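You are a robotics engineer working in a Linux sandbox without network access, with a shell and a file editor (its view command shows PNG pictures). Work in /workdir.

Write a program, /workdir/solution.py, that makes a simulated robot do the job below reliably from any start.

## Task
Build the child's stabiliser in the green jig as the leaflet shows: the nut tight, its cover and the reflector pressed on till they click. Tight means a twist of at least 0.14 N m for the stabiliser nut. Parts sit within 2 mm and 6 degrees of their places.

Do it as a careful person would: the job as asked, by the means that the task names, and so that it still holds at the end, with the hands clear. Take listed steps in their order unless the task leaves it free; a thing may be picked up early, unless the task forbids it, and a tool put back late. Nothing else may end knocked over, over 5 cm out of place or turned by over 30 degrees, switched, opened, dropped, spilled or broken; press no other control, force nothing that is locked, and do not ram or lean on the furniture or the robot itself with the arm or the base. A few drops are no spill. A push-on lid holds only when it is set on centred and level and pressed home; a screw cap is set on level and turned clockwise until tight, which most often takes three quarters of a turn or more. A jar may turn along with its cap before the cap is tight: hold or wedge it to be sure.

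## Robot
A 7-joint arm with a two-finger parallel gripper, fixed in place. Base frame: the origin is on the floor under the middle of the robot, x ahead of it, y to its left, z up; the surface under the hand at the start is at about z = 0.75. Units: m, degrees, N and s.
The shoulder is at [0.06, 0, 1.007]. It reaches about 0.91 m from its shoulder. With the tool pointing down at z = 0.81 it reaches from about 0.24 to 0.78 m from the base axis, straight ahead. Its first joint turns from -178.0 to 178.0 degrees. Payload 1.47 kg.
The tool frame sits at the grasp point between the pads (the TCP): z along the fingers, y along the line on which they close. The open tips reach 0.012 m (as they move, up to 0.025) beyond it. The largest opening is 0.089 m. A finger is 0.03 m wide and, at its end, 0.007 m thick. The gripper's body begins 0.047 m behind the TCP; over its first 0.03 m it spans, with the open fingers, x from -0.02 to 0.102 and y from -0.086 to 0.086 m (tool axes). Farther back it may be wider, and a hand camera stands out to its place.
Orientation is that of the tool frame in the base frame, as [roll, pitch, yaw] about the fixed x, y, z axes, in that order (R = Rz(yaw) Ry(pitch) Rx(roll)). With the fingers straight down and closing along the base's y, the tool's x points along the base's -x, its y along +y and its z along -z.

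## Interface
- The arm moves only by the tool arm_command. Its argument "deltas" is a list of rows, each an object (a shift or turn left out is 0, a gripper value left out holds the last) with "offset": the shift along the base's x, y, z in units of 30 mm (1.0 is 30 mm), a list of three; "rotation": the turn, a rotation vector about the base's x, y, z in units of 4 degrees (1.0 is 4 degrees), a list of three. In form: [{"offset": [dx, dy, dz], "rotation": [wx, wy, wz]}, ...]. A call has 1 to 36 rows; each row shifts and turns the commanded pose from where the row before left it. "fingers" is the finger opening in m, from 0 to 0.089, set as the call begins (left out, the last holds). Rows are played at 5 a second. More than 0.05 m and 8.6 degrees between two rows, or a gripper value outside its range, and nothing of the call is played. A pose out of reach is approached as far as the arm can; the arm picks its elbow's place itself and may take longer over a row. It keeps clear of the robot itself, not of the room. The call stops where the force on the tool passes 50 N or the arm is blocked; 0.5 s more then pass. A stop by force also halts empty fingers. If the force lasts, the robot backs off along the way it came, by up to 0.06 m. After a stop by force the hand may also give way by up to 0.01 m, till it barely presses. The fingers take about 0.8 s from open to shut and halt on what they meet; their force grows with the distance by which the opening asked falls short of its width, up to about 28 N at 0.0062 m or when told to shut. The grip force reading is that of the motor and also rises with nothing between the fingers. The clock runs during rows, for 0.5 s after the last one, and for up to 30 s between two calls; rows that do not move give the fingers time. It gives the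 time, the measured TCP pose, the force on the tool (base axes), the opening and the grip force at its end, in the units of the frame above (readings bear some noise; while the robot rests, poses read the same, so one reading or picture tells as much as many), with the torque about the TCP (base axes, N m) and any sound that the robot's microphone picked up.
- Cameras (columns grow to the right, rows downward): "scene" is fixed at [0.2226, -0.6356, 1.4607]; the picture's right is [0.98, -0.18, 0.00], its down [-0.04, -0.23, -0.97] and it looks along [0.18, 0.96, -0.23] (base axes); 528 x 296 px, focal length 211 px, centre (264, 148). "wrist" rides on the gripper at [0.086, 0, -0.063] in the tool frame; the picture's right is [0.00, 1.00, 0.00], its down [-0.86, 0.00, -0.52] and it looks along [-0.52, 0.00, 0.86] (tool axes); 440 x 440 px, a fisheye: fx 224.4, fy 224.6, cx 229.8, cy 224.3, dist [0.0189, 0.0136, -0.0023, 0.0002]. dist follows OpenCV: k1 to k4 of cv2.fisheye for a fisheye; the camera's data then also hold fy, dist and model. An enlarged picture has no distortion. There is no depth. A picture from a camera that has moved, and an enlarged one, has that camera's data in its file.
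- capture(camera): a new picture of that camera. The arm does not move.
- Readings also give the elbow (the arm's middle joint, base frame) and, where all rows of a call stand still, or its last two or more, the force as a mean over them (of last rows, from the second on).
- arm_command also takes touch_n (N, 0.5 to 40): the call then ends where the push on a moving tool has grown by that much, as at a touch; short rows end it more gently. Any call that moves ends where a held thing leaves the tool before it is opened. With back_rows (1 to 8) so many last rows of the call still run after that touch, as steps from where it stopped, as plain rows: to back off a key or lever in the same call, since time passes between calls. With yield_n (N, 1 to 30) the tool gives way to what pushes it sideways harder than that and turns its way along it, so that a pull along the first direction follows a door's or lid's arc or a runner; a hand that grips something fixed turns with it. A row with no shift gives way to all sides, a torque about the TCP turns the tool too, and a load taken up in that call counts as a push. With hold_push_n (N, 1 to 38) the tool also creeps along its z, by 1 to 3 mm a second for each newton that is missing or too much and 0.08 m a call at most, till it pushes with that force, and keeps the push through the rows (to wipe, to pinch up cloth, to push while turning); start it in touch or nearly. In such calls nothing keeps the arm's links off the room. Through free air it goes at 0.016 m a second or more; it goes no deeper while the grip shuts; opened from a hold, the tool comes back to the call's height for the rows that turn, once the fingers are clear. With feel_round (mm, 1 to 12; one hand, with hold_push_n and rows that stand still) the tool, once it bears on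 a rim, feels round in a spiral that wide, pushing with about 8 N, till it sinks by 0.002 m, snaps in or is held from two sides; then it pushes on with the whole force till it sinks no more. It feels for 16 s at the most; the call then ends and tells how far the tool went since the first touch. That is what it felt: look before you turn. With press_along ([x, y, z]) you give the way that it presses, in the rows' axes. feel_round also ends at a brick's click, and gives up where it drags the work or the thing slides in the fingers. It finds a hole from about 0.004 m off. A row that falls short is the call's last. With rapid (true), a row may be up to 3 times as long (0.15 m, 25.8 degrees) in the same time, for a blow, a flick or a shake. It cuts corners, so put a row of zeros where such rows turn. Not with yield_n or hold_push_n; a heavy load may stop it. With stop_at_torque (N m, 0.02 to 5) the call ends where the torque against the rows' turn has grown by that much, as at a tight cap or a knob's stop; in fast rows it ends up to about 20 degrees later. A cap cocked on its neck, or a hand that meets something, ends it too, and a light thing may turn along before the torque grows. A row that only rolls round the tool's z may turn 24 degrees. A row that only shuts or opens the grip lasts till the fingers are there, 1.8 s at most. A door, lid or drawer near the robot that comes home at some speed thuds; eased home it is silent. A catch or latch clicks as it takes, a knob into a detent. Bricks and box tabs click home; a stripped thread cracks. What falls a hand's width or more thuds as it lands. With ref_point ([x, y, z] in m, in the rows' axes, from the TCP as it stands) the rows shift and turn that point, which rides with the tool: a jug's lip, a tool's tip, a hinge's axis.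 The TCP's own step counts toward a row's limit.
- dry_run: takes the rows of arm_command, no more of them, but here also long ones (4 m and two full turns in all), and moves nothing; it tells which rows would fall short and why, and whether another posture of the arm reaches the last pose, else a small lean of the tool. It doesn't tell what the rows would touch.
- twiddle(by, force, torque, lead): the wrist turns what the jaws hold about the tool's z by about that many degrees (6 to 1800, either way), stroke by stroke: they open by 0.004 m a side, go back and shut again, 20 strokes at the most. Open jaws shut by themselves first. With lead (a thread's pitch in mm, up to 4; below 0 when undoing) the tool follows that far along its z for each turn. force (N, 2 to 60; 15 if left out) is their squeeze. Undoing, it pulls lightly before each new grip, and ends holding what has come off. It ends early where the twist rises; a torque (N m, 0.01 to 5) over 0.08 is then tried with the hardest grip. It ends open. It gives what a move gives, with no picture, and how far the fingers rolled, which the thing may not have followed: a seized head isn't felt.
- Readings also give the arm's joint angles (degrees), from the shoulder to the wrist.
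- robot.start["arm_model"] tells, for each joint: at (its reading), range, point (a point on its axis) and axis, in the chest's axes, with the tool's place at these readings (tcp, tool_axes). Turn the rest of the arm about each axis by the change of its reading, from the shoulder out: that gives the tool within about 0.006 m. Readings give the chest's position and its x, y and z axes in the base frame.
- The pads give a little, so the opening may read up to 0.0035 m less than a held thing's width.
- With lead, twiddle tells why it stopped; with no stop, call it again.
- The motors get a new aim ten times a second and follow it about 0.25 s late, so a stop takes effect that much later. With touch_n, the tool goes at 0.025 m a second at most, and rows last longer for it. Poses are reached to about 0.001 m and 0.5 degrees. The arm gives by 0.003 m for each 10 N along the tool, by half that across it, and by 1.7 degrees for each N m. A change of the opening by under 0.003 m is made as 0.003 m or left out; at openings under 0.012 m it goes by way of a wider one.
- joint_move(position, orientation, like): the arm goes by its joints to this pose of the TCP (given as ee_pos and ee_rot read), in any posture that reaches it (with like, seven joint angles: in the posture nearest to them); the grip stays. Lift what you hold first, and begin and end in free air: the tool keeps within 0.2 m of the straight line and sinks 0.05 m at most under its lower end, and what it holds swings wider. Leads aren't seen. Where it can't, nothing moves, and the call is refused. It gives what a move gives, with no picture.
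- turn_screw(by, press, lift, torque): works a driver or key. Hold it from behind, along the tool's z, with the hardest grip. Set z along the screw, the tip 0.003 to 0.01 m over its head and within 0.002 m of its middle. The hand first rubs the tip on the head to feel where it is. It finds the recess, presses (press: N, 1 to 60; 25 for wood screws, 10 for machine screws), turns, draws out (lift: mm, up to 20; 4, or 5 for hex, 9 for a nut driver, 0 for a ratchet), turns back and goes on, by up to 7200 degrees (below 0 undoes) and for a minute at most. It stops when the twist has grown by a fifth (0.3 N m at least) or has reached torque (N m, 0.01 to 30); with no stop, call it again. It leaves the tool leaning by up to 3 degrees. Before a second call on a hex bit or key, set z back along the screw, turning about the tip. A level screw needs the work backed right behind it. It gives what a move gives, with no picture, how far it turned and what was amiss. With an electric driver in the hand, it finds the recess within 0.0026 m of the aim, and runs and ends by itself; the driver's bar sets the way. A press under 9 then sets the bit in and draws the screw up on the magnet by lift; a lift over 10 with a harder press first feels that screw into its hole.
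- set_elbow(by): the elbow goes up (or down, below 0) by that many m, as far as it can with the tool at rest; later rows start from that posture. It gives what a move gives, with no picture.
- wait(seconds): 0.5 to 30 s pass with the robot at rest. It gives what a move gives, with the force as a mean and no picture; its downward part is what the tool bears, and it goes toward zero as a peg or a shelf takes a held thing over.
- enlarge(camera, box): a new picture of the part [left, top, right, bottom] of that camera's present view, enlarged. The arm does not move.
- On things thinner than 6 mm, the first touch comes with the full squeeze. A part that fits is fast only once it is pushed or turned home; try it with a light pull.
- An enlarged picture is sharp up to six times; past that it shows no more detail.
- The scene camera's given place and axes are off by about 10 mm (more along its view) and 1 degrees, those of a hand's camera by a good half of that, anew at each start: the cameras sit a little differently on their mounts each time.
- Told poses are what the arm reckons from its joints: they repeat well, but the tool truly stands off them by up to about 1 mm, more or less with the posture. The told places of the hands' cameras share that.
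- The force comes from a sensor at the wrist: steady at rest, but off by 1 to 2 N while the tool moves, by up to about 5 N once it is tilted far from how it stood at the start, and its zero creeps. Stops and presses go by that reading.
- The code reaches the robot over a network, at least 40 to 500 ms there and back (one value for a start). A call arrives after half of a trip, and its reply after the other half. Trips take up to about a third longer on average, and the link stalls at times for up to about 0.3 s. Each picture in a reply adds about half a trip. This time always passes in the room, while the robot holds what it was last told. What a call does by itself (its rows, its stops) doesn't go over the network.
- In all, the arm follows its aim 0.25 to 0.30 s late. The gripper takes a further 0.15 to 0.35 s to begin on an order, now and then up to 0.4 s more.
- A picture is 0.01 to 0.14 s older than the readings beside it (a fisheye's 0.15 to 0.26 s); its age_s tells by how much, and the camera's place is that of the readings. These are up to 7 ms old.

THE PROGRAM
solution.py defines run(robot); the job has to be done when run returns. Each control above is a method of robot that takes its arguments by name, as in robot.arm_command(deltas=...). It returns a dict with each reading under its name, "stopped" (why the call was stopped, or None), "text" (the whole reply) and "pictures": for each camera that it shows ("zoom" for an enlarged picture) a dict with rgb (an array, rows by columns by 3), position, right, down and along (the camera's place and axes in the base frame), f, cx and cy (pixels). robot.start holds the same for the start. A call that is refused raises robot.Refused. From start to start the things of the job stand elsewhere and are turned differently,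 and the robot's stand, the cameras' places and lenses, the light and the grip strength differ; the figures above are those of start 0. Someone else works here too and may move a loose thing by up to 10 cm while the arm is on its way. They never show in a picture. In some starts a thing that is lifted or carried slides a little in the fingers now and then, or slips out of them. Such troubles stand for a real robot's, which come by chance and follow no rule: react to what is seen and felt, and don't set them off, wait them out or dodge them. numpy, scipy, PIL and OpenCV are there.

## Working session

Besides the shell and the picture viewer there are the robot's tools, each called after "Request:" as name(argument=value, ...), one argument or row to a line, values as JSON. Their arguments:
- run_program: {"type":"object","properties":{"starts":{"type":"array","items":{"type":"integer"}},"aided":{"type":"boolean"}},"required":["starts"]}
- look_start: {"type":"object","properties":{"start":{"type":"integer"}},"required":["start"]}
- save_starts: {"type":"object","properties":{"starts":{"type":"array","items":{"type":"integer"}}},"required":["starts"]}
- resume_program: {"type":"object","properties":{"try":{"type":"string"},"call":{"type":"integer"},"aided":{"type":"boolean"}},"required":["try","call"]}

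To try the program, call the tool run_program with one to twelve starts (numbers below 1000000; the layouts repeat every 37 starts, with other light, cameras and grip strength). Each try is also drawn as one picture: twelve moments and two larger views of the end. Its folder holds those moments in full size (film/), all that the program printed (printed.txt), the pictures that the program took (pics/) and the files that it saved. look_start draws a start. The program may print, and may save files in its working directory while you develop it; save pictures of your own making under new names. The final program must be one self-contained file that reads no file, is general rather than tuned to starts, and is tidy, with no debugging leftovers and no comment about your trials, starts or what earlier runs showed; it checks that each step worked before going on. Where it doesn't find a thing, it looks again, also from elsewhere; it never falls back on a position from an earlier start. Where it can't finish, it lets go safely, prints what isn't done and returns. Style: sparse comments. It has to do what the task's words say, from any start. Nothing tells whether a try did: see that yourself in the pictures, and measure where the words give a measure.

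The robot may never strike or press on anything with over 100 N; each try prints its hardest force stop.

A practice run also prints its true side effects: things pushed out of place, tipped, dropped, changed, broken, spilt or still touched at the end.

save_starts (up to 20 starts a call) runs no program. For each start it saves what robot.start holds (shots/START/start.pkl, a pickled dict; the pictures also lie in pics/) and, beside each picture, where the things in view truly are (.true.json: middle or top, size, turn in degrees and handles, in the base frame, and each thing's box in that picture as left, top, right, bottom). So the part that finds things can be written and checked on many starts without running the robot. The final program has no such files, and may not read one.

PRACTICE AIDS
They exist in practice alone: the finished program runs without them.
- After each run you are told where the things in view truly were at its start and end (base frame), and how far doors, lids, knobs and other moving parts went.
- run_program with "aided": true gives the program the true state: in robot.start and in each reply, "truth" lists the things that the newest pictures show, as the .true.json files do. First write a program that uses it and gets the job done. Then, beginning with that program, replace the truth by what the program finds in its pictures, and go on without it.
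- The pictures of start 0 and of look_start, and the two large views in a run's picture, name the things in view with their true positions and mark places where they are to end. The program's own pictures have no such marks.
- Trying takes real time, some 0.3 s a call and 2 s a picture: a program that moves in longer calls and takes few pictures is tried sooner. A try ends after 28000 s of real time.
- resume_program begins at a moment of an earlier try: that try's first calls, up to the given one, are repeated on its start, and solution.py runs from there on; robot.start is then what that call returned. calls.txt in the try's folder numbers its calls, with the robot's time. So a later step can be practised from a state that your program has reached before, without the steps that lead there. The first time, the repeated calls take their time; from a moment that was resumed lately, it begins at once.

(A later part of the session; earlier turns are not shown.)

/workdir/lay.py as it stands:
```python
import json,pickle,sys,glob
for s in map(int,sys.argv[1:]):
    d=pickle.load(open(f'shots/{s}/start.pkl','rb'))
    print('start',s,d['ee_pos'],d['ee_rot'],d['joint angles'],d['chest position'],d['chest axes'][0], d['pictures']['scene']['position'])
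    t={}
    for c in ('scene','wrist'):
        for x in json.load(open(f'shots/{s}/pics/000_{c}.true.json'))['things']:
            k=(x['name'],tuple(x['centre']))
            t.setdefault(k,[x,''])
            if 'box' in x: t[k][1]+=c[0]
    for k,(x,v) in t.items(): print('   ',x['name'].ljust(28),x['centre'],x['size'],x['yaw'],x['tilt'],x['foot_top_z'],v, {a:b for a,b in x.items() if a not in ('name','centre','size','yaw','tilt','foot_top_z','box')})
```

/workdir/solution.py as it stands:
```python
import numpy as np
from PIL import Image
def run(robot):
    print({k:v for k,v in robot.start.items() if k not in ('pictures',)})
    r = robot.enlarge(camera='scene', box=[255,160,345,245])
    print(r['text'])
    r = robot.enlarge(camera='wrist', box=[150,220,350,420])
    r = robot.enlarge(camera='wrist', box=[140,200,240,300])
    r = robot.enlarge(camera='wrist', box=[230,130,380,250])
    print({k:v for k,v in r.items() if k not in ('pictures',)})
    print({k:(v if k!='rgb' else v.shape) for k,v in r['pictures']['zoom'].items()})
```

View /workdir/pics/a.png

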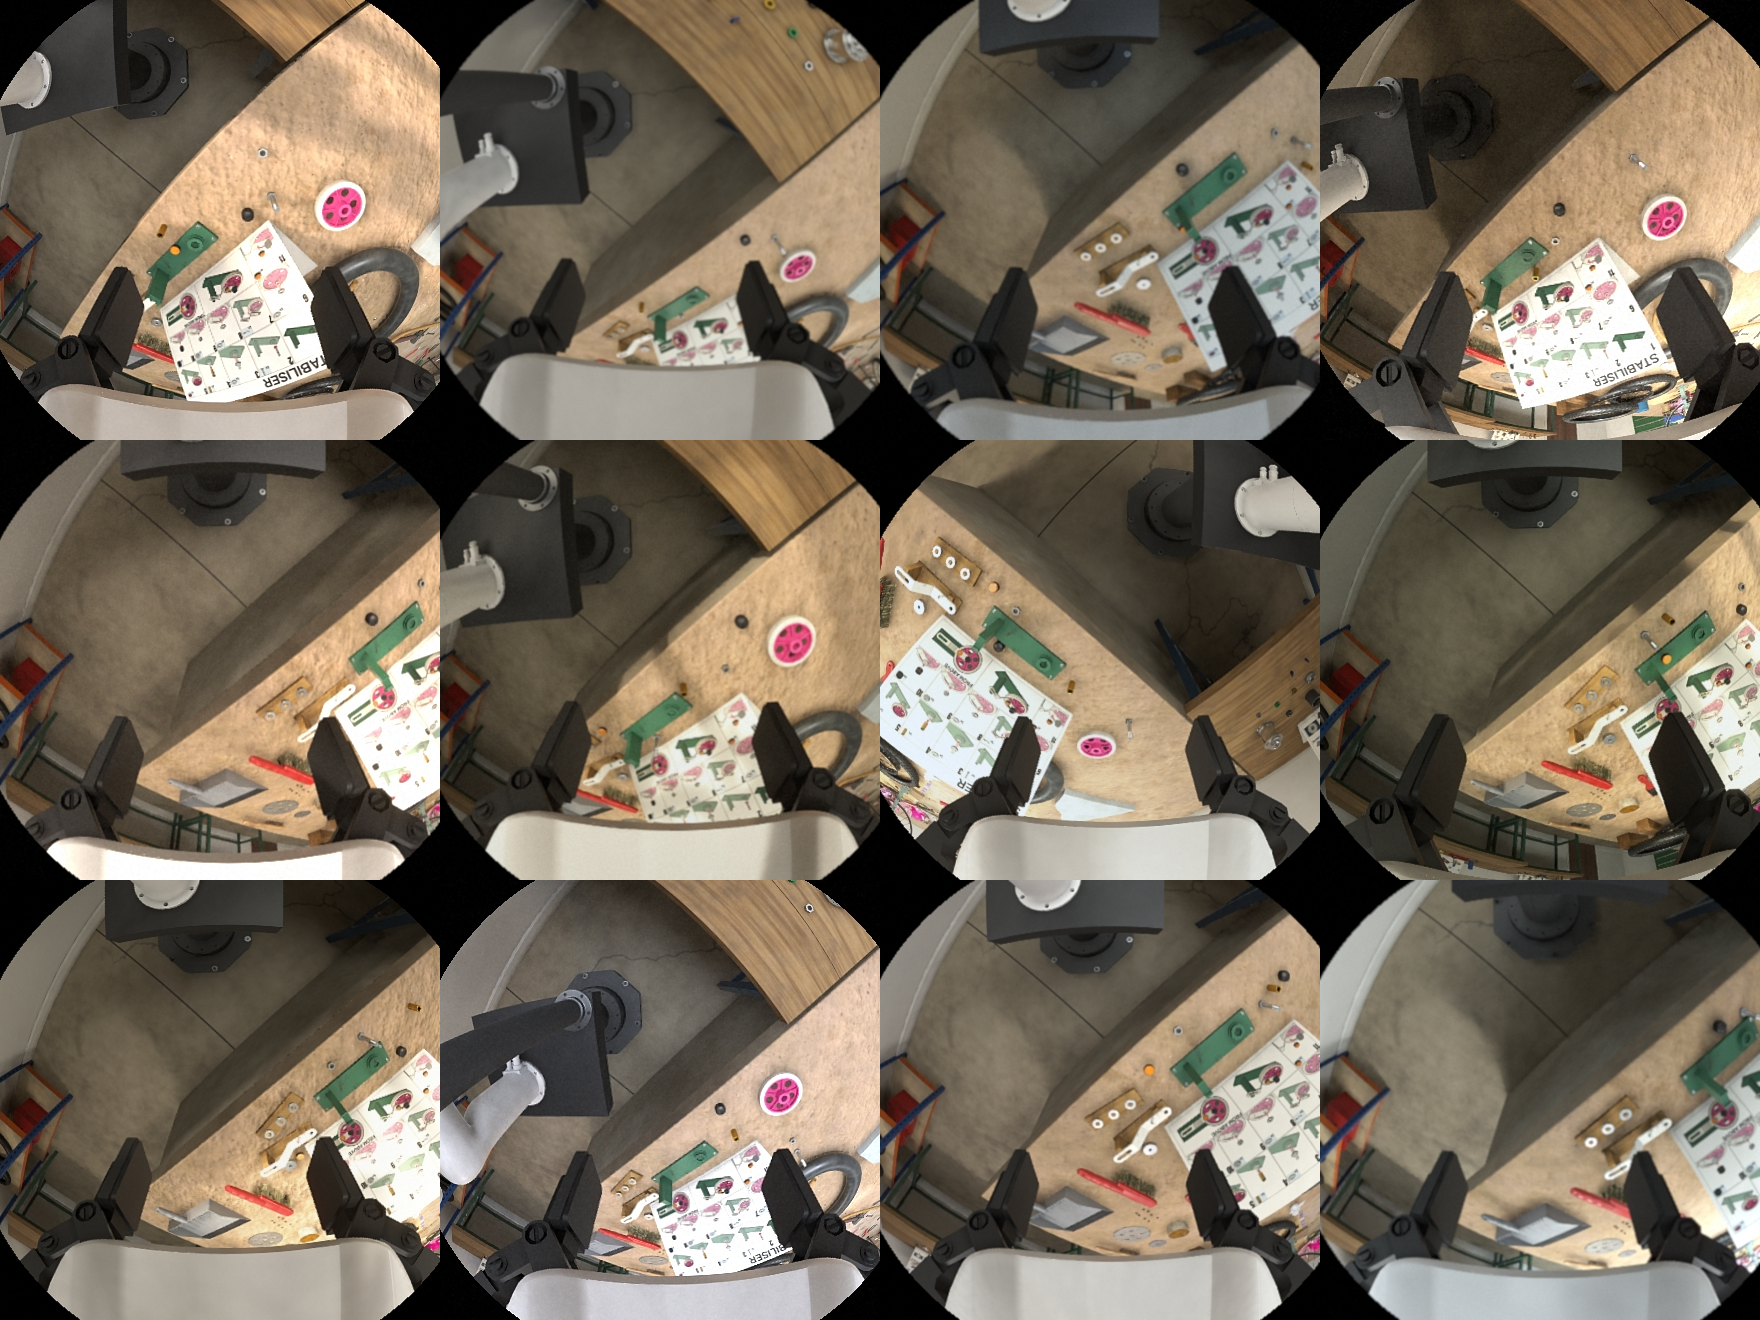

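View /workdir/pics/b.png

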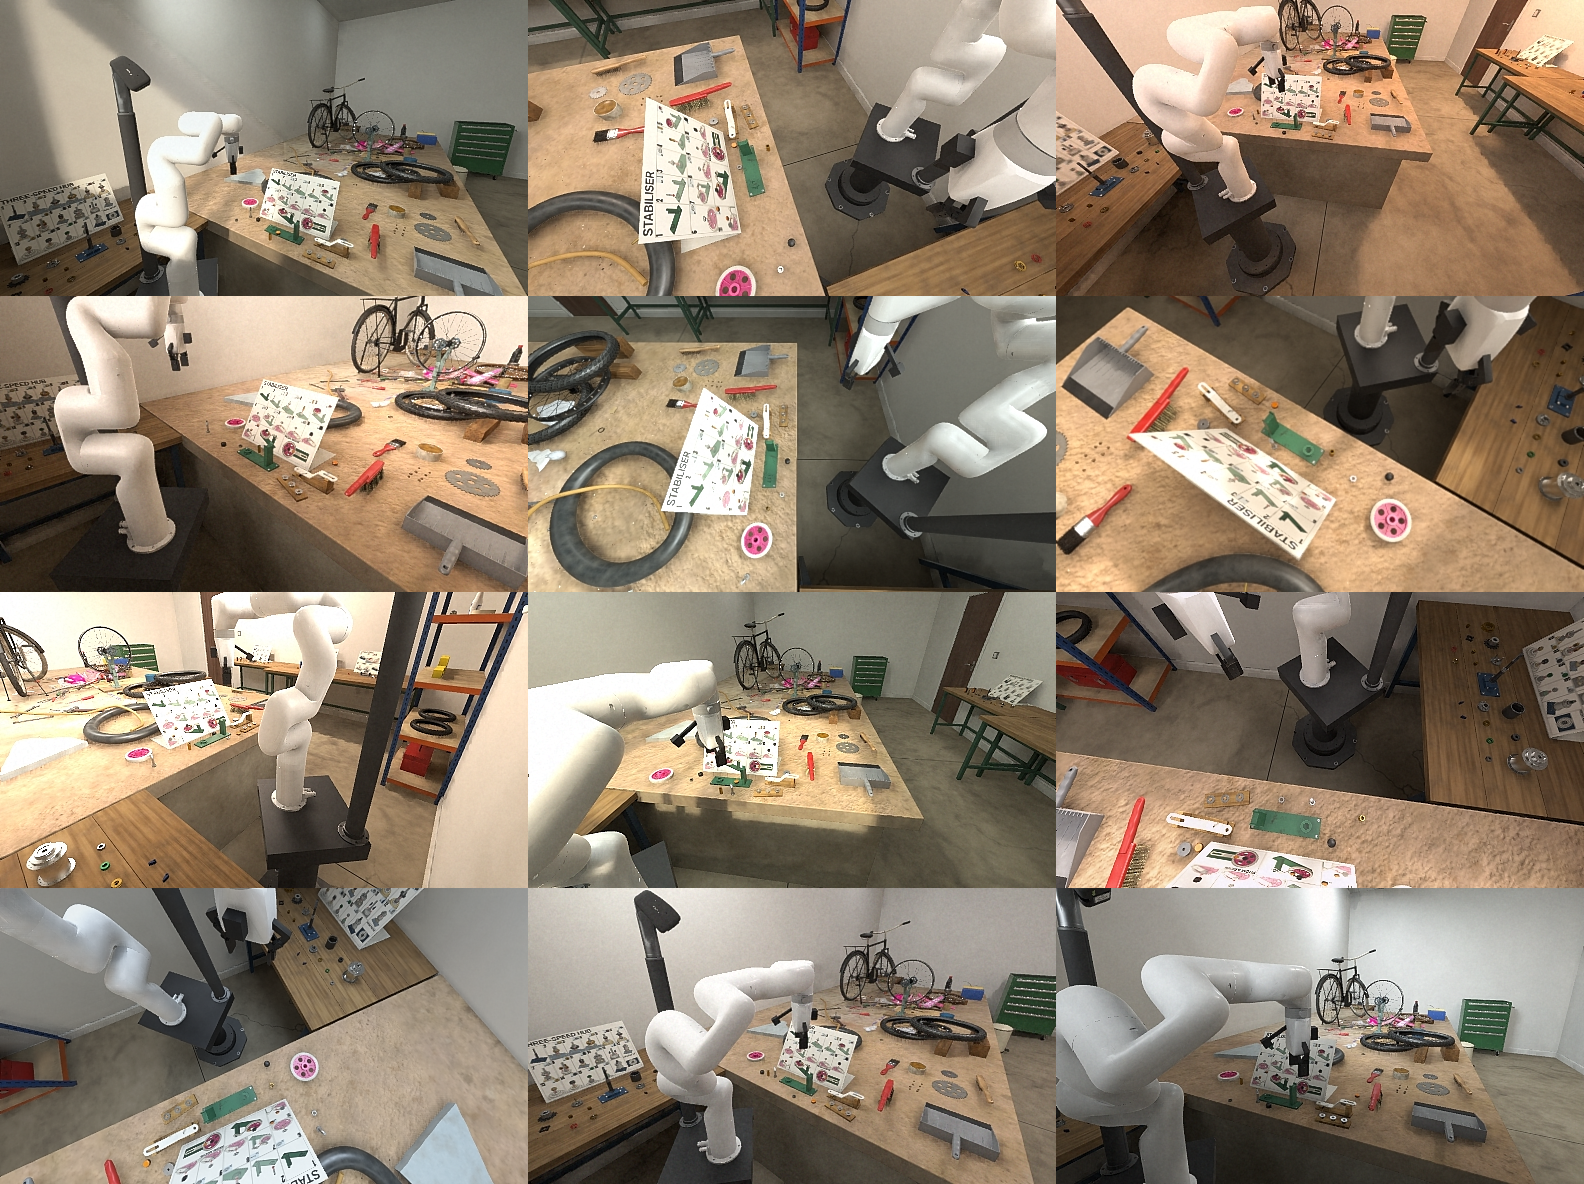

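```bash
cd /workdir; python3 lay.py 10 11 12 13 14 15 16 17 18 19 | awk '/^start/{print $1,$2,$3,$4,$5; next}{print}' | sed -E 's/\[0\.0[0-9]+, 0\.0[0-9]+, 0\.0[0-9]+\]//; s/ +/ /g; s/stabiliser //; s/\{\}//' | cut -c1-90
cat > base.py <<'EOF'
import numpy as np, cv2, time, pickle
from scipy.spatial.transform import Rotation as Rot

def down(yaw):
    return Rot.from_euler('xyz',[180,0,yaw],degrees=True).as_matrix()
class Arm:
    def __init__(s, robot):
        s.r=robot; s.take(robot.start)
    def take(s,r):
        if 'ee_pos' in r:
            s.last=r
            s.p=np.array(r['ee_pos'],float); s.R=Rot.from_euler('xyz',r['ee_rot'],degrees=True).as_matrix()
        return r
    def go(s,p,R=None,step=0.04,fingers=None,**kw):
        R=s.R if R is None else R
        d=np.array(p)-s.p; w=np.degrees(Rot.from_matrix(R@s.R.T).as_rotvec())
        n=int(max(1,np.ceil(np.linalg.norm(d)/step),np.ceil(np.linalg.norm(w)/8)))
        rows=[dict(offset=list(map(float,d/n/0.03)),rotation=list(map(float,w/n/4)))]*n
        if fingers is not None: kw['fingers']=fingers
        while rows:
            r=s.take(s.r.arm_command(deltas=rows[:36],**kw)); rows=rows[36:]
        return r
EOF
cat > t1.py <<'EOF'
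def run(robot):
    a=Arm(robot)
    log=[]
    def shot(box=None):
        r=robot.capture(camera='wrist') if box is None else robot.enlarge(camera='wrist',box=box)
        log.append((a.p.copy(),a.R.copy(),r))
        return r
    yaw=180+46
    u=np.array([np.cos(np.radians(-44)),np.sin(np.radians(-44)),0]); v=np.array([-u[1],u[0],0])
    J=np.array([0.475,0.325,0.0])
    r=a.go(J-0.05*v+[0,0,0.98],down(yaw)); print(r['text'], r['pictures'].keys(), r.keys())
    r=shot(); print(r['text'], r.keys())
    for b in ([130,280,330,400],[130,300,230,400],[230,300,330,400]): shot(b)
    for du in (-0.05,0.08,0.2,0.3):
        r=a.go(J+du*u-0.02*v+[0,0,0.90],down(yaw)); print(r['text'])
        shot()
        shot([130,70,330,270])
    pickle.dump(log,open('log.pkl','wb'))
EOF
cat base.py t1.py > solution.py
```

```text
start 10 [0.3662, 0.117, 1.1195]
 axle bolt [0.287, 0.442, 0.782] 172.0 0 [0.75, 0.815] w 
 washer [0.527, 0.159, 0.771] -55.0 0 [0.77, 0.772] w 
 brass wheel bush [0.248, 0.457, 0.767] -39.0 0 [0.75, 0.784] w 
 pink wheel [0.176, 0.68, 0.766] [0.116, 0.116, 0.033] -43.0 0 [0.75, 0.783] sw 
 washer [0.553, 0.122, 0.771] -55.0 0 [0.77, 0.772] w 
 white leg [0.601, 0.188, 0.79] [0.178, 0.026, 0.04] -44.0 0 [0.77, 0.81] sw 
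 washer [0.579, 0.086, 0.771] -55.0 0 [0.77, 0.772] w 
 nut [0.365, 0.251, 0.754] 36.0 0 [0.75, 0.758] w 
 black nut cover [0.214, 0.489, 0.759] 52.0 0 [0.75, 0.768] w 
 round orange reflector [0.45, 0.197, 0.757] 147.0 0 [0.75, 0.765] w 
 washer peg board [0.553, 0.122, 0.762] [0.14, 0.044, 0.025] -55.0 0 [0.75, 0.775] sw 
 leg rest [0.597, 0.192, 0.778] [0.16, 0.044, 0.056] -44.0 0 [0.75, 0.806] sw 
start 11 [0.4203, 0.0219, 1.0468]
 axle bolt [0.339, 0.402, 0.782] 161.0 0 [0.75, 0.815] sw 
 washer [0.562, 0.169, 0.771] -42.0 0 [0.77, 0.772] w 
 brass wheel bush [0.284, 0.628, 0.767] -109.0 0 [0.75, 0.784] w 
 pink wheel [0.223, 0.74, 0.766] [0.116, 0.116, 0.033] 98.0 0 [0.75, 0.783] s 
 washer [0.595, 0.138, 0.771] -42.0 0 [0.77, 0.772] w 
 white leg [0.638, 0.207, 0.79] [0.178, 0.026, 0.04] -47.0 0 [0.77, 0.81] sw 
 washer [0.628, 0.108, 0.771] -42.0 0 [0.77, 0.772] w 
 nut [0.223, 0.455, 0.754] -178.0 0 [0.75, 0.758] w 
 black nut cover [0.378, 0.343, 0.759] -98.0 0 [0.75, 0.768] sw 
 washer peg board [0.595, 0.138, 0.762] [0.14, 0.044, 0.025] -42.0 0 [0.75, 0.775] sw 
 leg rest [0.634, 0.212, 0.778] [0.16, 0.044, 0.056] -47.0 0 [0.75, 0.806] sw 
start 12 [0.4182, -0.0724, 1.0453]
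 axle bolt [0.548, 0.178, 0.782] 15.0 0 [0.75, 0.815] w 
 washer [0.579, 0.13, 0.771] -38.0 0 [0.77, 0.772] w 
 brass wheel bush [0.41, 0.304, 0.767] -177.0 0 [0.75, 0.784] w 
 pink wheel [0.248, 0.608, 0.766] [0.116, 0.116, 0.033] 42.0 0 [0.75, 0.783] s 
 washer [0.614, 0.102, 0.771] -38.0 0 [0.77, 0.772] w 
 white leg [0.637, 0.197, 0.79] [0.178, 0.026, 0.04] -43.0 0 [0.77, 0.81] sw 
 washer [0.649, 0.074, 0.771] -38.0 0 [0.77, 0.772] w 
 nut [0.432, 0.273, 0.754] -103.0 0 [0.75, 0.758] w 
 black nut cover [0.309, 0.528, 0.759] 79.0 0 [0.75, 0.768] sw 
 round orange reflector [0.466, 0.316, 0.765] -93.0 0 [0.758, 0.773] w 
 washer peg board [0.614, 0.102, 0.762] [0.14, 0.044, 0.025] -38.0 0 [0.75, 0.775] sw 
 leg rest [0.633, 0.201, 0.778] [0.16, 0.044, 0.056] -43.0 0 [0.75, 0.806] sw 
start 13 [0.2393, 0.3948, 1.0906]
 axle bolt [0.431, 0.414, 0.782] 42.0 0 [0.75, 0.815] w 
 washer [0.527, 0.315, 0.771] -35.0 0 [0.77, 0.772] w 
 brass wheel bush [0.354, 0.478, 0.767] -90.0 0 [0.75, 0.784] w 
 pink wheel [0.211, 0.784, 0.766] [0.116, 0.116, 0.033] -103.0 0 [0.75, 0.783] sw 
 washer [0.564, 0.289, 0.771] -35.0 0 [0.77, 0.772] w 
 white leg [0.648, 0.341, 0.79] [0.178, 0.026, 0.04] -54.0 0 [0.77, 0.81] sw 
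 nut [0.395, 0.616, 0.754] -59.0 0 [0.75, 0.758] w 
 black nut cover [0.366, 0.725, 0.759] 17.0 0 [0.75, 0.768] sw 
start 14 [0.4767, 0.2184, 1.1216]
 axle bolt [0.269, 0.616, 0.782] 112.0 0 [0.75, 0.815] w 
 washer [0.535, 0.277, 0.771] -56.0 0 [0.77, 0.772] w 
 brass wheel bush [0.316, 0.518, 0.767] -143.0 0 [0.75, 0.784] w 
 pink wheel [0.252, 0.788, 0.766] [0.116, 0.116, 0.033] -37.0 0 [0.75, 0.783] sw 
 washer [0.56, 0.24, 0.771] -56.0 0 [0.77, 0.772] w 
 white leg [0.6, 0.302, 0.79] [0.178, 0.026, 0.04] -46.0 0 [0.77, 0.81] sw 
 washer [0.585, 0.202, 0.771] -56.0 0 [0.77, 0.772] w 
 nut [0.348, 0.432, 0.754] 13.0 0 [0.75, 0.758] w 
 black nut cover [0.318, 0.706, 0.759] 66.0 0 [0.75, 0.768] w 
 round orange reflector [0.441, 0.446, 0.765] -63.0 0 [0.758, 0.773] w 
 washer peg board [0.56, 0.24, 0.762] [0.14, 0.044, 0.025] -56.0 0 [0.75, 0.775] sw 
 leg rest [0.596, 0.307, 0.778] [0.16, 0.044, 0.056] -46.0 0 [0.75, 0.806] sw 
 reflector rest [0.707, 0.325, 0.756] -45.0 0 [0.75, 0.762] sw 
 leaflet [0.549, 0.559, 0.883] [0.42, 0.193, 0.265] -44.0 0 [0.75, 1.015] sw 
start 15 [0.3546, 0.3993, 1.1118]
 axle bolt [0.029, 0.728, 0.782] -115.0 0 [0.75, 0.815] w 
 washer [0.425, 0.284, 0.771] -39.0 0 [0.77, 0.772] w 
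 brass wheel bush [0.349, 0.517, 0.767] 84.0 0 [0.75, 0.784] w 
 pink wheel [0.229, 0.796, 0.766] [0.116, 0.116, 0.033] -52.0 0 [0.75, 0.783] sw 
 washer [0.461, 0.255, 0.771] -39.0 0 [0.77, 0.772] w 
 white leg [0.545, 0.279, 0.79] [0.178, 0.026, 0.04] -47.0 0 [0.77, 0.81] sw 
 washer [0.496, 0.227, 0.771] -39.0 0 [0.77, 0.772] w 
 nut [0.209, 0.627, 0.754] -29.0 0 [0.75, 0.758] w 
 black nut cover [0.156, 0.554, 0.759] -76.0 0 [0.75, 0.768] w 
 leaflet [0.486, 0.57, 0.883] [0.42, 0.193, 0.265] -45.0 0 [0.75, 1.015] sw 
 washer peg board [0.461, 0.255, 0.762] [0.14, 0.044, 0.025] -39.0 0 [0.75, 0.775] sw 
 leg rest [0.541, 0.283, 0.778] [0.16, 0.044, 0.056] -47.0 0 [0.75, 0.806] sw 
start 16 [0.1925, 0.4246, 1.1389]
 axle bolt [0.554, 0.299, 0.782] -103.0 0 [0.75, 0.815] sw 
 washer [0.619, 0.256, 0.771] -55.0 0 [0.77, 0.772] s 
 brass wheel bush [0.492, 0.314, 0.767] -13.0 0 [0.75, 0.784] sw 
 pink wheel [0.367, 0.803, 0.766] [0.116, 0.116, 0.033] -9.0 0 [0.75, 0.783] sw 
 washer [0.644, 0.219, 0.771] -55.0 0 [0.77, 0.772] s 
 white leg [0.669, 0.306, 0.79] [0.178, 0.026, 0.04] -48.0 0 [0.77, 0.81] sw 
 washer [0.67, 0.182, 0.771] -55.0 0 [0.77, 0.772] s 
 nut [0.38, 0.536, 0.754] 172.0 0 [0.75, 0.758] w 
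 black nut cover [0.439, 0.416, 0.759] -142.0 0 [0.75, 0.768] sw 
start 17 [0.0722, 0.3625, 1.0677]
 axle bolt [0.366, 0.345, 0.782] -172.0 0 [0.75, 0.815] sw 
 brass wheel bush [0.243, 0.451, 0.767] -71.0 0 [0.75, 0.784] sw 
 pink wheel [0.246, 0.662, 0.766] [0.116, 0.116, 0.033] -174.0 0 [0.75, 0.783] sw 
 white leg [0.669, 0.156, 0.79] [0.178, 0.026, 0.04] -48.0 0 [0.77, 0.81] sw 
 nut [0.312, 0.498, 0.754] -132.0 0 [0.75, 0.758] w 
 black nut cover [0.34, 0.411, 0.759] 74.0 0 [0.75, 0.768] sw 
 round orange reflector [0.479, 0.218, 0.757] 11.0 0 [0.75, 0.765] w 
start 18 [0.4331, 0.2156, 1.0409]
 axle bolt [0.433, 0.2, 0.782] -127.0 0 [0.75, 0.815] sw 
 washer [0.556, 0.088, 0.771] -38.0 0 [0.77, 0.772] sw 
 brass wheel bush [0.381, 0.387, 0.767] 134.0 0 [0.75, 0.784] w 
 pink wheel [0.344, 0.598, 0.766] [0.116, 0.116, 0.033] -97.0 0 [0.75, 0.783] sw 
 washer [0.591, 0.06, 0.771] -38.0 0 [0.77, 0.772] w 
 white leg [0.663, 0.108, 0.79] [0.178, 0.026, 0.04] -36.0 0 [0.77, 0.81] sw 
 washer [0.627, 0.032, 0.771] -38.0 0 [0.77, 0.772] w 
 nut [0.335, 0.32, 0.754] -152.0 0 [0.75, 0.758] w 
 black nut cover [0.531, 0.271, 0.759] -62.0 0 [0.75, 0.768] sw 
 leaflet [0.592, 0.394, 0.883] [0.42, 0.193, 0.265] -45.0 0 [0.75, 1.015] sw 
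 washer peg board [0.591, 0.06, 0.762] [0.14, 0.044, 0.025] -38.0 0 [0.75, 0.775] sw 
 leg rest [0.658, 0.111, 0.778] [0.16, 0.044, 0.056] -36.0 0 [0.75, 0.806] sw 
 reflector rest [0.742, 0.148, 0.756] -45.0 0 [0.75, 0.762] sw 
start 19 [0.3889, 0.2481, 1.064]
 axle bolt [0.407, 0.557, 0.782] 22.0 0 [0.75, 0.815] sw 
 washer [0.588, 0.255, 0.771] -37.0 0 [0.77, 0.772] w 
 brass wheel bush [0.329, 0.5, 0.767] -134.0 0 [0.75, 0.784] sw 
 pink wheel [0.403, 0.738, 0.766] [0.116, 0.116, 0.033] 131.0 0 [0.75, 0.783] sw 
 washer [0.623, 0.228, 0.771] -37.0 0 [0.77, 0.772] w 
 white leg [0.717, 0.282, 0.79] [0.178, 0.026, 0.04] -46.0 0 [0.77, 0.81] sw 
 washer [0.659, 0.2, 0.771] -37.0 0 [0.77, 0.772] w 
 nut [0.508, 0.366, 0.754] 51.0 0 [0.75, 0.758] w 
 black nut cover [0.403, 0.491, 0.759] -71.0 0 [0.75, 0.768] w 
 round orange reflector [0.854, 0.317, 0.757] -148.0 0 [0.75, 0.765] w 
 washer peg board [0.623, 0.228, 0.762] [0.14, 0.044, 0.025] -37.0 0 [0.75, 0.775] sw 
```

Request:
run_program(
  starts=[0],
  aided=true,
)

```text
start 0: the program ran to its end; ended at 10 s after 17 calls; force stops 0; side effects: none; picture: runs/003_start0/film.png
truly, at the start (base frame, m): stabiliser axle bolt middle [0.354, 0.504, 0.782], turned -68.0 degrees; brass wheel bush middle [0.424, 0.278, 0.767], turned -174.0 degrees; pink stabiliser wheel middle [0.371, 0.655, 0.766], turned -114.0 degrees; white stabiliser leg middle [0.699, 0.15, 0.79], turned -46.0 degrees; stabiliser nut middle [0.267, 0.482, 0.754], turned 152.0 degrees; black nut cover middle [0.393, 0.458, 0.759], turned -144.0 degrees; round orange reflector middle [0.473, 0.3, 0.765], turned 63.0 degrees; stabiliser leaflet middle [0.625, 0.425, 0.883], turned -44.0 degrees
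truly, at the end (base frame, m): stabiliser axle bolt middle [0.354, 0.504, 0.782], turned -68.0 degrees; stabiliser washer middle [0.576, 0.135, 0.771], turned -44.0 degrees; brass wheel bush middle [0.424, 0.278, 0.767], turned -174.0 degrees; pink stabiliser wheel middle [0.371, 0.655, 0.766], turned -114.0 degrees; stabiliser washer middle [0.608, 0.104, 0.771], turned -44.0 degrees; white stabiliser leg middle [0.699, 0.15, 0.79], turned -46.0 degrees; stabiliser washer middle [0.64, 0.072, 0.771], turned -44.0 degrees; black nut cover middle [0.393, 0.458, 0.759], turned -144.0 degrees; round orange reflector middle [0.473, 0.3, 0.765], turned 63.0 degrees; leg rest middle [0.695, 0.154, 0.778], turned -46.0 degrees; washer peg board middle [0.608, 0.104, 0.762], turned -44.0 degrees; reflector rest middle [0.778, 0.184, 0.756], turned -45.0 degrees; hand brush middle [0.884, 0.106, 0.789], turned 50.0 degrees; stabiliser leaflet middle [0.625, 0.425, 0.883], turned -44.0 degrees
que: [-0.03, 0.03, 0.0]
finger_gap: 0.0887
grasp_force: 0.0
joint angles: [140.3, -46.9, -80.3, 109.9, -46.2, 83.3, -154.8]
elbow: [0.2528, -0.0931, 1.2141]
joints allow a turn about the tool's z of: [360.0, -30.0]
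chest position: [0.0001, 0.0001, 1.007]
chest axes: [[1.0, 0.0, 0.0], [0.0, 1.0, 0.0], [0.0, 0.0, 1.0]] dict_keys([]) dict_keys(['stopped', 'text', 'time', 'ee_pos', 'ee_rot', 'wrist_force', 'ft_torque', 'finger_gap', 'grasp_force', 'joint angles', 'elbow', "joints allow a turn about the tool's z of", 'chest position', 'chest axes', 'truth', 'pictures'])
taken dict_keys(['stopped', 'text', 'taken', 'truth', 'pictures'])
time: 5.4
ee_pos: [0.4248, 0.3452, 0.8988]
ee_rot: [-179.8, 0.0, -133.9]
wrist_force: [0.0, 0.4, -0.6]
ft_torque: [-0.05, -0.01, 0.01]
finger_gap: 0.0887
grasp_force: 0.1
joint angles: [153.6, -48.8, -93.2, 112.1, -51.9, 73.5, -147.4]
elbow: [0.2819, -0.052, 1.198]
joints allow a turn about the tool's z of: [340.0, -30.0]
chest position: [0.0001, 0.0001, 1.007]
chest axes: [[1.0, 0.0, 0.0], [0.0, 1.0, 0.0], [0.0, 0.0, 1.0]]
time: 7.1
ee_pos: [0.5193, 0.2546, 0.9013]
ee_rot: [-179.8, 0.2, -134.1]
wrist_force: [-0.1, 0.0, 0.0]
ft_torque: [-0.01, -0.02, 0.0]
finger_gap: 0.0887
grasp_force: 0.1
joint angles: [143.7, -51.9, -94.6, 106.6, -54.1, 76.2, -161.7]
elbow: [0.2789, -0.0961, 1.1842]
joints allow a turn about the tool's z of: [360.0, -20.0]
chest position: [0.0001, 0.0001, 1.007]
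chest axes: [[1.0, -0.0001, 0.0], [0.0001, 1.0, 0.0], [0.0, 0.0, 1.0]]
time: 8.6
ee_pos: [0.6053, 0.1725, 0.9002]
ee_rot: [179.8, 0.0, -134.3]
wrist_force: [0.0, 0.2, 0.2]
ft_torque: [-0.03, -0.02, -0.01]
finger_gap: 0.0887
grasp_force: 0.0
joint angles: [142.2, -56.1, -99.3, 93.9, -56.0, 80.1, -175.5]
elbow: [0.2879, -0.1111, 1.1639]
joints allow a turn about the tool's z of: [360.0, 0.0]
chest position: [0.0001, 0.0001, 1.007]
chest axes: [[1.0, 0.0, 0.0], [0.0, 1.0, 0.0], [0.0, 0.0, 1.0]]
time: 10.1
ee_pos: [0.6432, 0.1338, 0.8993]
ee_rot: [-179.9, -0.1, -134.1]
wrist_force: [0.1, -0.2, -0.4]
ft_torque: [0.04, 0.01, 0.0]
finger_gap: 0.0887
grasp_force: 0.1
joint angles: [145.1, -86.7, -72.4, 84.6, -88.4, 107.9, -175.4]
elbow: [0.3279, -0.126, 1.0391]
out of reach, approached as far as the arm can: row 2 (row 2: joint 7 at its end (1 is at the shoulder); short by 0.013 m and 0.0 degrees)
joints allow a turn about the tool's z of: [350.0, 0.0]
chest position: [0.0001, -0.0, 1.007]
chest axes: [[1.0, -0.0001, 0.0], [0.0001, 1.0, 0.0], [0.0, 0.0, 1.0]]
```

```bash
cd /workdir; cat > mont.py <<'EOF'
import sys
from PIL import Image, ImageDraw
import os
def mont(files,cols,size,out='pics/a.png'):
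    rows=(len(files)+cols-1)//cols
    ims=[Image.open(f).convert('RGB') for f in files]
    h=max(int(i.height*size/max(i.size)) for i in ims)
    o=Image.new('RGB',(size*cols,h*rows))
    for k,(f,i) in enumerate(zip(files,ims)):
        s=size/max(i.size)
        i=i.resize((int(i.width*s),int(i.height*s)),Image.LANCZOS)
        ImageDraw.Draw(i).text((2,2),os.path.basename(f)[:-4],fill=(255,255,0))
        o.paste(i,((k%cols)*size,(k//cols)*h))
    o.save(out)
if __name__=='__main__':
    mont(sys.argv[3:],int(sys.argv[1]),int(sys.argv[2]))
EOF
ls runs/003_start0 runs/003_start0/pics; cat runs/003_start0/calls.txt | cut -c1-200; python3 mont.py 4 440 $(ls runs/003_start0/pics/*.png | tail -12)
```

```text
runs/003_start0:
calls.txt
film
film.png
log.pkl
pics
printed.txt
solution.py

runs/003_start0/pics:
000_scene.json
000_scene.png
000_wrist.json
000_wrist.png
002_wrist.json
002_wrist.png
003_zoom.json
003_zoom.png
004_zoom.json
004_zoom.png
005_zoom.json
005_zoom.png
008_wrist.json
008_wrist.png
009_zoom.json
009_zoom.png
011_wrist.json
011_wrist.png
012_zoom.json
012_zoom.png
014_wrist.json
014_wrist.png
015_zoom.json
015_zoom.png
017_wrist.json
017_wrist.png
018_zoom.json
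018_zoom.png
1 3.6 s arm_command
2 3.7 s capture
3 3.8 s enlarge
4 4.0 s enlarge
5 4.1 s enlarge
6 5.4 s arm_command
7 5.5 s capture
8 5.6 s enlarge
9 7.1 s arm_command
10 7.2 s capture
11 7.3 s enlarge
12 8.6 s arm_command
13 8.7 s capture
14 8.9 s enlarge
15 10.1 s arm_command
16 10.2 s capture
17 10.3 s enlarge
```

View /workdir/pics/a.png

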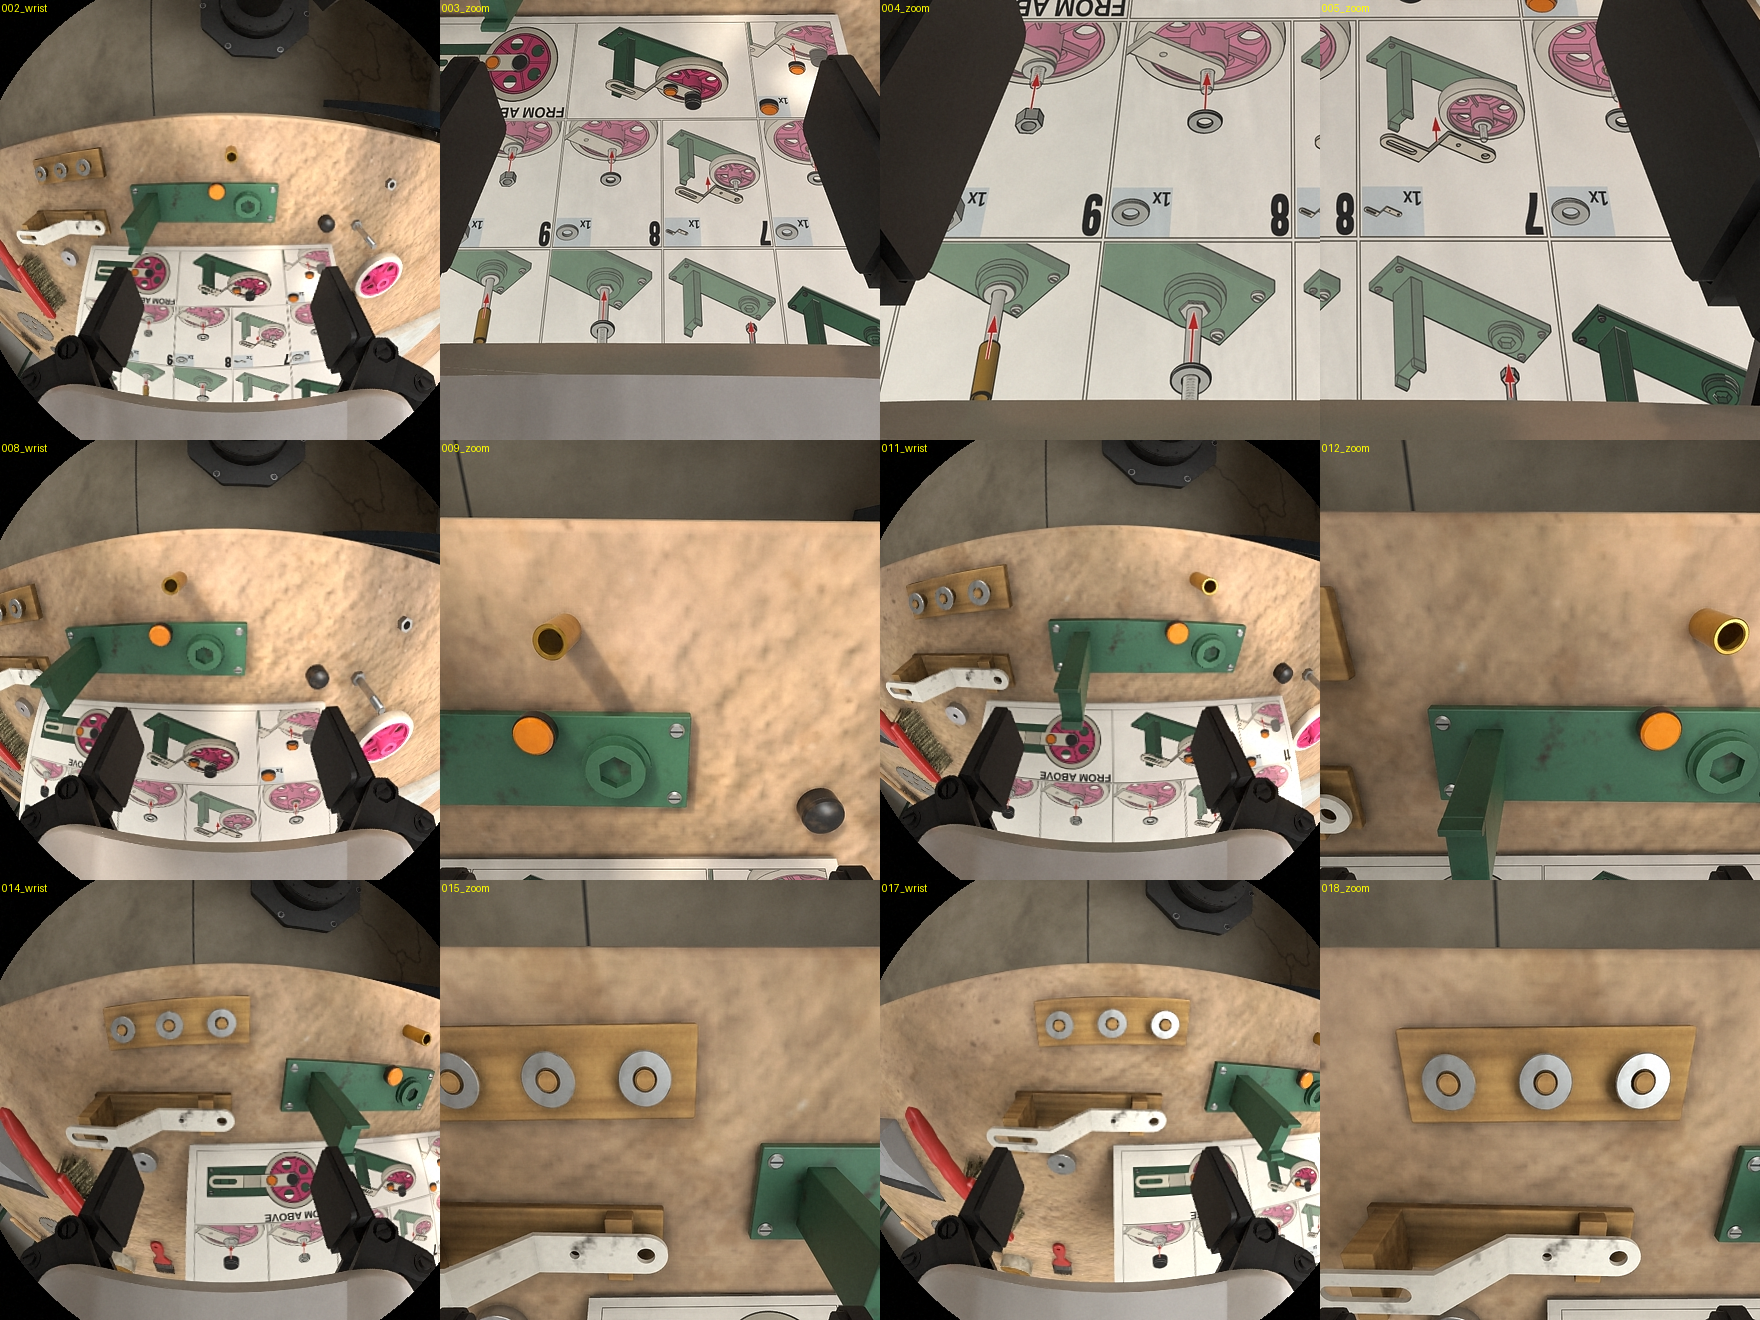

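```bash
cd /workdir; python3 -c "
import pickle,numpy as np
for s in range(20):
    d=pickle.load(open(f'shots/{s}/start.pkl','rb'))
    m=d['arm_model']; w=d['pictures']['wrist']
    from scipy.spatial.transform import Rotation as Rot
    R=Rot.from_euler('xyz',d['ee_rot'],degrees=True).as_matrix()
    print(s,m['point'][0],np.round(R.T@(w['position']-d['ee_pos']),4),np.round(R.T@w['along'],3),np.round(R.T@w['right'],3),w['f'],w['fy'],w['cx'],w['cy'],w['dist'],w['rgb'].shape, d['finger_gap'])
"
cat >> base.py <<'EOF'

class Kin:
    def __init__(s,start):
        m=start['arm_model']
        s.at=np.array(m['at']); s.lim=np.array(m['range'])
        c=np.array(start['chest position'])
        s.pt=np.array(m['point'])+c; s.ax=np.array(m['axis']); s.ax/=np.linalg.norm(s.ax,axis=1)[:,None]
        s.tcp=np.array(m['tcp'])+c; s.R0=Rot.from_euler('xyz',start['ee_rot'],degrees=True).as_matrix()
    def fk(s,q):
        R=np.eye(3); t=np.zeros(3); P=[];A=[]
        for k in range(7):
            P.append(R@s.pt[k]+t); A.append(R@s.ax[k])
            Q=cv2.Rodrigues(s.ax[k]*np.radians(q[k]-s.at[k]))[0]
            t=t+R@(s.pt[k]-Q@s.pt[k]); R=R@Q
        return R@s.tcp+t,R@s.R0,np.array(P),np.array(A)
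    def ik(s,p,R,q0=None):
        az=np.degrees(np.arctan2(p[1]-s.pt[0][1],p[0]-s.pt[0][0]))
        if q0 is None:
            yaw=np.degrees(np.arctan2(R[1,0],R[0,0]))
            q0=[az,20,0,90,0,70,(az-yaw+180)%360-180]
        q=np.array(q0,float)
        for i in range(60):
            t,Rt,P,A=s.fk(q)
            e=np.r_[p-t,0.3*cv2.Rodrigues(R@Rt.T)[0].ravel()]
            if np.linalg.norm(e)<2e-4: return q
            J=np.r_[np.cross(A,t-P).T,0.3*A.T]
            dq=np.degrees(J.T@np.linalg.solve(J@J.T+1e-4*np.eye(6),e))
            q=np.clip(q+dq*min(1,20/np.abs(dq).max()),s.lim[:,0]+3,s.lim[:,1]-3)
        return None
def rpy(R): return [float(x) for x in Rot.from_matrix(R).as_euler('xyz',degrees=True)]
EOF
cat > t2.py <<'EOF'
def run(robot):
    a=Arm(robot); K=Kin(robot.start)
    log=[]
    sc=robot.start['pictures']['scene']
    def proj(P):
        d=P-sc['position']; return sc['cx']+sc['f']*d@sc['right']/(d@sc['along']), sc['cy']+sc['f']*d@sc['down']/(d@sc['along'])
    P=np.array([0.45,0.0,0.95])
    az=np.degrees(np.arctan2(*(sc['position']-P)[[1,0]]))
    for yaw,fg in ((az,0.089),(az,0.03),(az+90,0.03),(az+180,0.0),(az+180,0.03)):
        R=down(yaw)
        q=K.ik(P,R); print(q)
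        r=a.take(robot.joint_move(position=list(P),orientation=rpy(R),like=list(q))); print(r['text'])
        r=a.take(robot.arm_command(deltas=[{}]*6,fingers=fg))
        x,y=proj(P+[0,0,0.1])
        r=robot.enlarge(camera='scene',box=[x-40,y-40,x+40,y+40]); log.append((a.p,a.R,r))
        r=robot.capture(camera='wrist'); log.append((a.p,a.R,r))
    pickle.dump(log,open('log.pkl','wb'))
EOF
cat base.py t2.py > solution.py
```

```text
0 [0.06, 0.0, 0.0] [ 0.0859  0.0004 -0.0633] [-0.517 -0.001  0.856] [-0.001  1.     0.001] 224.4 224.6 229.8 224.3 [ 0.0189  0.0136 -0.0023  0.0002] (440, 440, 3) 0.0887
1 [0.06, 0.0, 0.0] [ 0.0863 -0.0005 -0.0632] [-0.517  0.001  0.856] [-0.     1.    -0.002] 224.4 224.6 229.8 224.3 [ 0.0189  0.0136 -0.0023  0.0002] (440, 440, 3) 0.0888
2 [0.06, 0.0, 0.0] [ 0.0868 -0.0001 -0.0633] [-0.518 -0.002  0.855] [-0.002  1.     0.001] 224.4 224.6 229.8 224.3 [ 0.0189  0.0136 -0.0023  0.0002] (440, 440, 3) 0.0888
3 [0.06, 0.0, 0.0] [ 0.086  -0.0003 -0.0631] [-0.518 -0.001  0.856] [-0.001  1.     0.   ] 224.4 224.6 229.8 224.3 [ 0.0189  0.0136 -0.0023  0.0002] (440, 440, 3) 0.0889
4 [0.06, 0.0, 0.0] [ 0.0859  0.0001 -0.0632] [-0.518  0.     0.855] [-0.002  1.    -0.001] 224.4 224.6 229.8 224.3 [ 0.0189  0.0136 -0.0023  0.0002] (440, 440, 3) 0.0887
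5 [0.06, 0.0, 0.0] [ 0.0857 -0.0003 -0.063 ] [-0.517  0.001  0.856] [ 0.001  1.    -0.   ] 224.4 224.6 229.8 224.3 [ 0.0189  0.0136 -0.0023  0.0002] (440, 440, 3) 0.0888
6 [0.06, 0.0, 0.0] [ 0.0832  0.0005 -0.0579] [-0.518 -0.     0.856] [0.001 1.    0.001] 224.4 224.6 229.8 224.3 [ 0.0189  0.0136 -0.0023  0.0002] (440, 440, 3) 0.0888
7 [0.06, 0.0, 0.0] [ 0.0861 -0.0006 -0.063 ] [-0.517  0.     0.856] [0.001 1.    0.   ] 224.4 224.6 229.8 224.3 [ 0.0189  0.0136 -0.0023  0.0002] (440, 440, 3) 0.089
8 [0.06, 0.0, 0.0] [ 0.0864  0.     -0.0633] [-0.519  0.     0.855] [0.002 1.    0.001] 224.4 224.6 229.8 224.3 [ 0.0189  0.0136 -0.0023  0.0002] (440, 440, 3) 0.0889
9 [0.06, 0.0, 0.0] [ 0.0867 -0.0002 -0.0634] [-0.517 -0.     0.856] [-0.  1.  0.] 224.4 224.6 229.8 224.3 [ 0.0189  0.0136 -0.0023  0.0002] (440, 440, 3) 0.0888
10 [0.06, 0.0, 0.0] [ 0.0864 -0.0002 -0.0635] [-0.517 -0.     0.856] [-0.001  1.    -0.   ] 224.4 224.6 229.8 224.3 [ 0.0189  0.0136 -0.0023  0.0002] (440, 440, 3) 0.0888
11 [0.06, 0.0, 0.0] [ 0.0857 -0.0004 -0.0632] [-0.517 -0.     0.856] [-0.001  1.     0.   ] 224.4 224.6 229.8 224.3 [ 0.0189  0.0136 -0.0023  0.0002] (440, 440, 3) 0.0887
12 [0.06, 0.0, 0.0] [ 0.0862  0.0004 -0.0635] [-0.517 -0.001  0.856] [-0.002  1.    -0.   ] 224.4 224.6 229.8 224.3 [ 0.0189  0.0136 -0.0023  0.0002] (440, 440, 3) 0.0888
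13 [0.06, 0.0, 0.0] [ 0.086   0.0005 -0.0635] [-0.516  0.     0.857] [0. 1. 0.] 224.4 224.6 229.8 224.3 [ 0.0189  0.0136 -0.0023  0.0002] (440, 440, 3) 0.0888
14 [0.06, 0.0, 0.0] [ 0.0865 -0.0005 -0.0629] [-0.518  0.002  0.855] [-0.001  1.    -0.003] 224.4 224.6 229.8 224.3 [ 0.0189  0.0136 -0.0023  0.0002] (440, 440, 3) 0.0889
15 [0.06, 0.0, 0.0] [ 0.0864 -0.0001 -0.0631] [-0.516 -0.001  0.857] [-0.     1.     0.001] 224.4 224.6 229.8 224.3 [ 0.0189  0.0136 -0.0023  0.0002] (440, 440, 3) 0.0888
16 [0.06, 0.0, 0.0] [ 0.0857 -0.0001 -0.0634] [-0.518 -0.     0.855] [-0.001  1.    -0.001] 224.4 224.6 229.8 224.3 [ 0.0189  0.0136 -0.0023  0.0002] (440, 440, 3) 0.0888
17 [0.06, 0.0, 0.0] [ 0.0866 -0.0001 -0.0634] [-0.517 -0.001  0.856] [-0.002  1.     0.001] 224.4 224.6 229.8 224.3 [ 0.0189  0.0136 -0.0023  0.0002] (440, 440, 3) 0.0887
18 [0.06, 0.0, 0.0] [ 0.0866 -0.     -0.063 ] [-0.518  0.     0.856] [ 0.  1. -0.] 224.4 224.6 229.8 224.3 [ 0.0189  0.0136 -0.0023  0.0002] (440, 440, 3) 0.0889
19 [0.06, 0.0, 0.0] [ 0.086   0.     -0.0631] [-0.517 -0.004  0.856] [-0.002  1.     0.003] 224.4 224.6 229.8 224.3 [ 0.0189  0.0136 -0.0023  0.0002] (440, 440, 3) 0.0888
```

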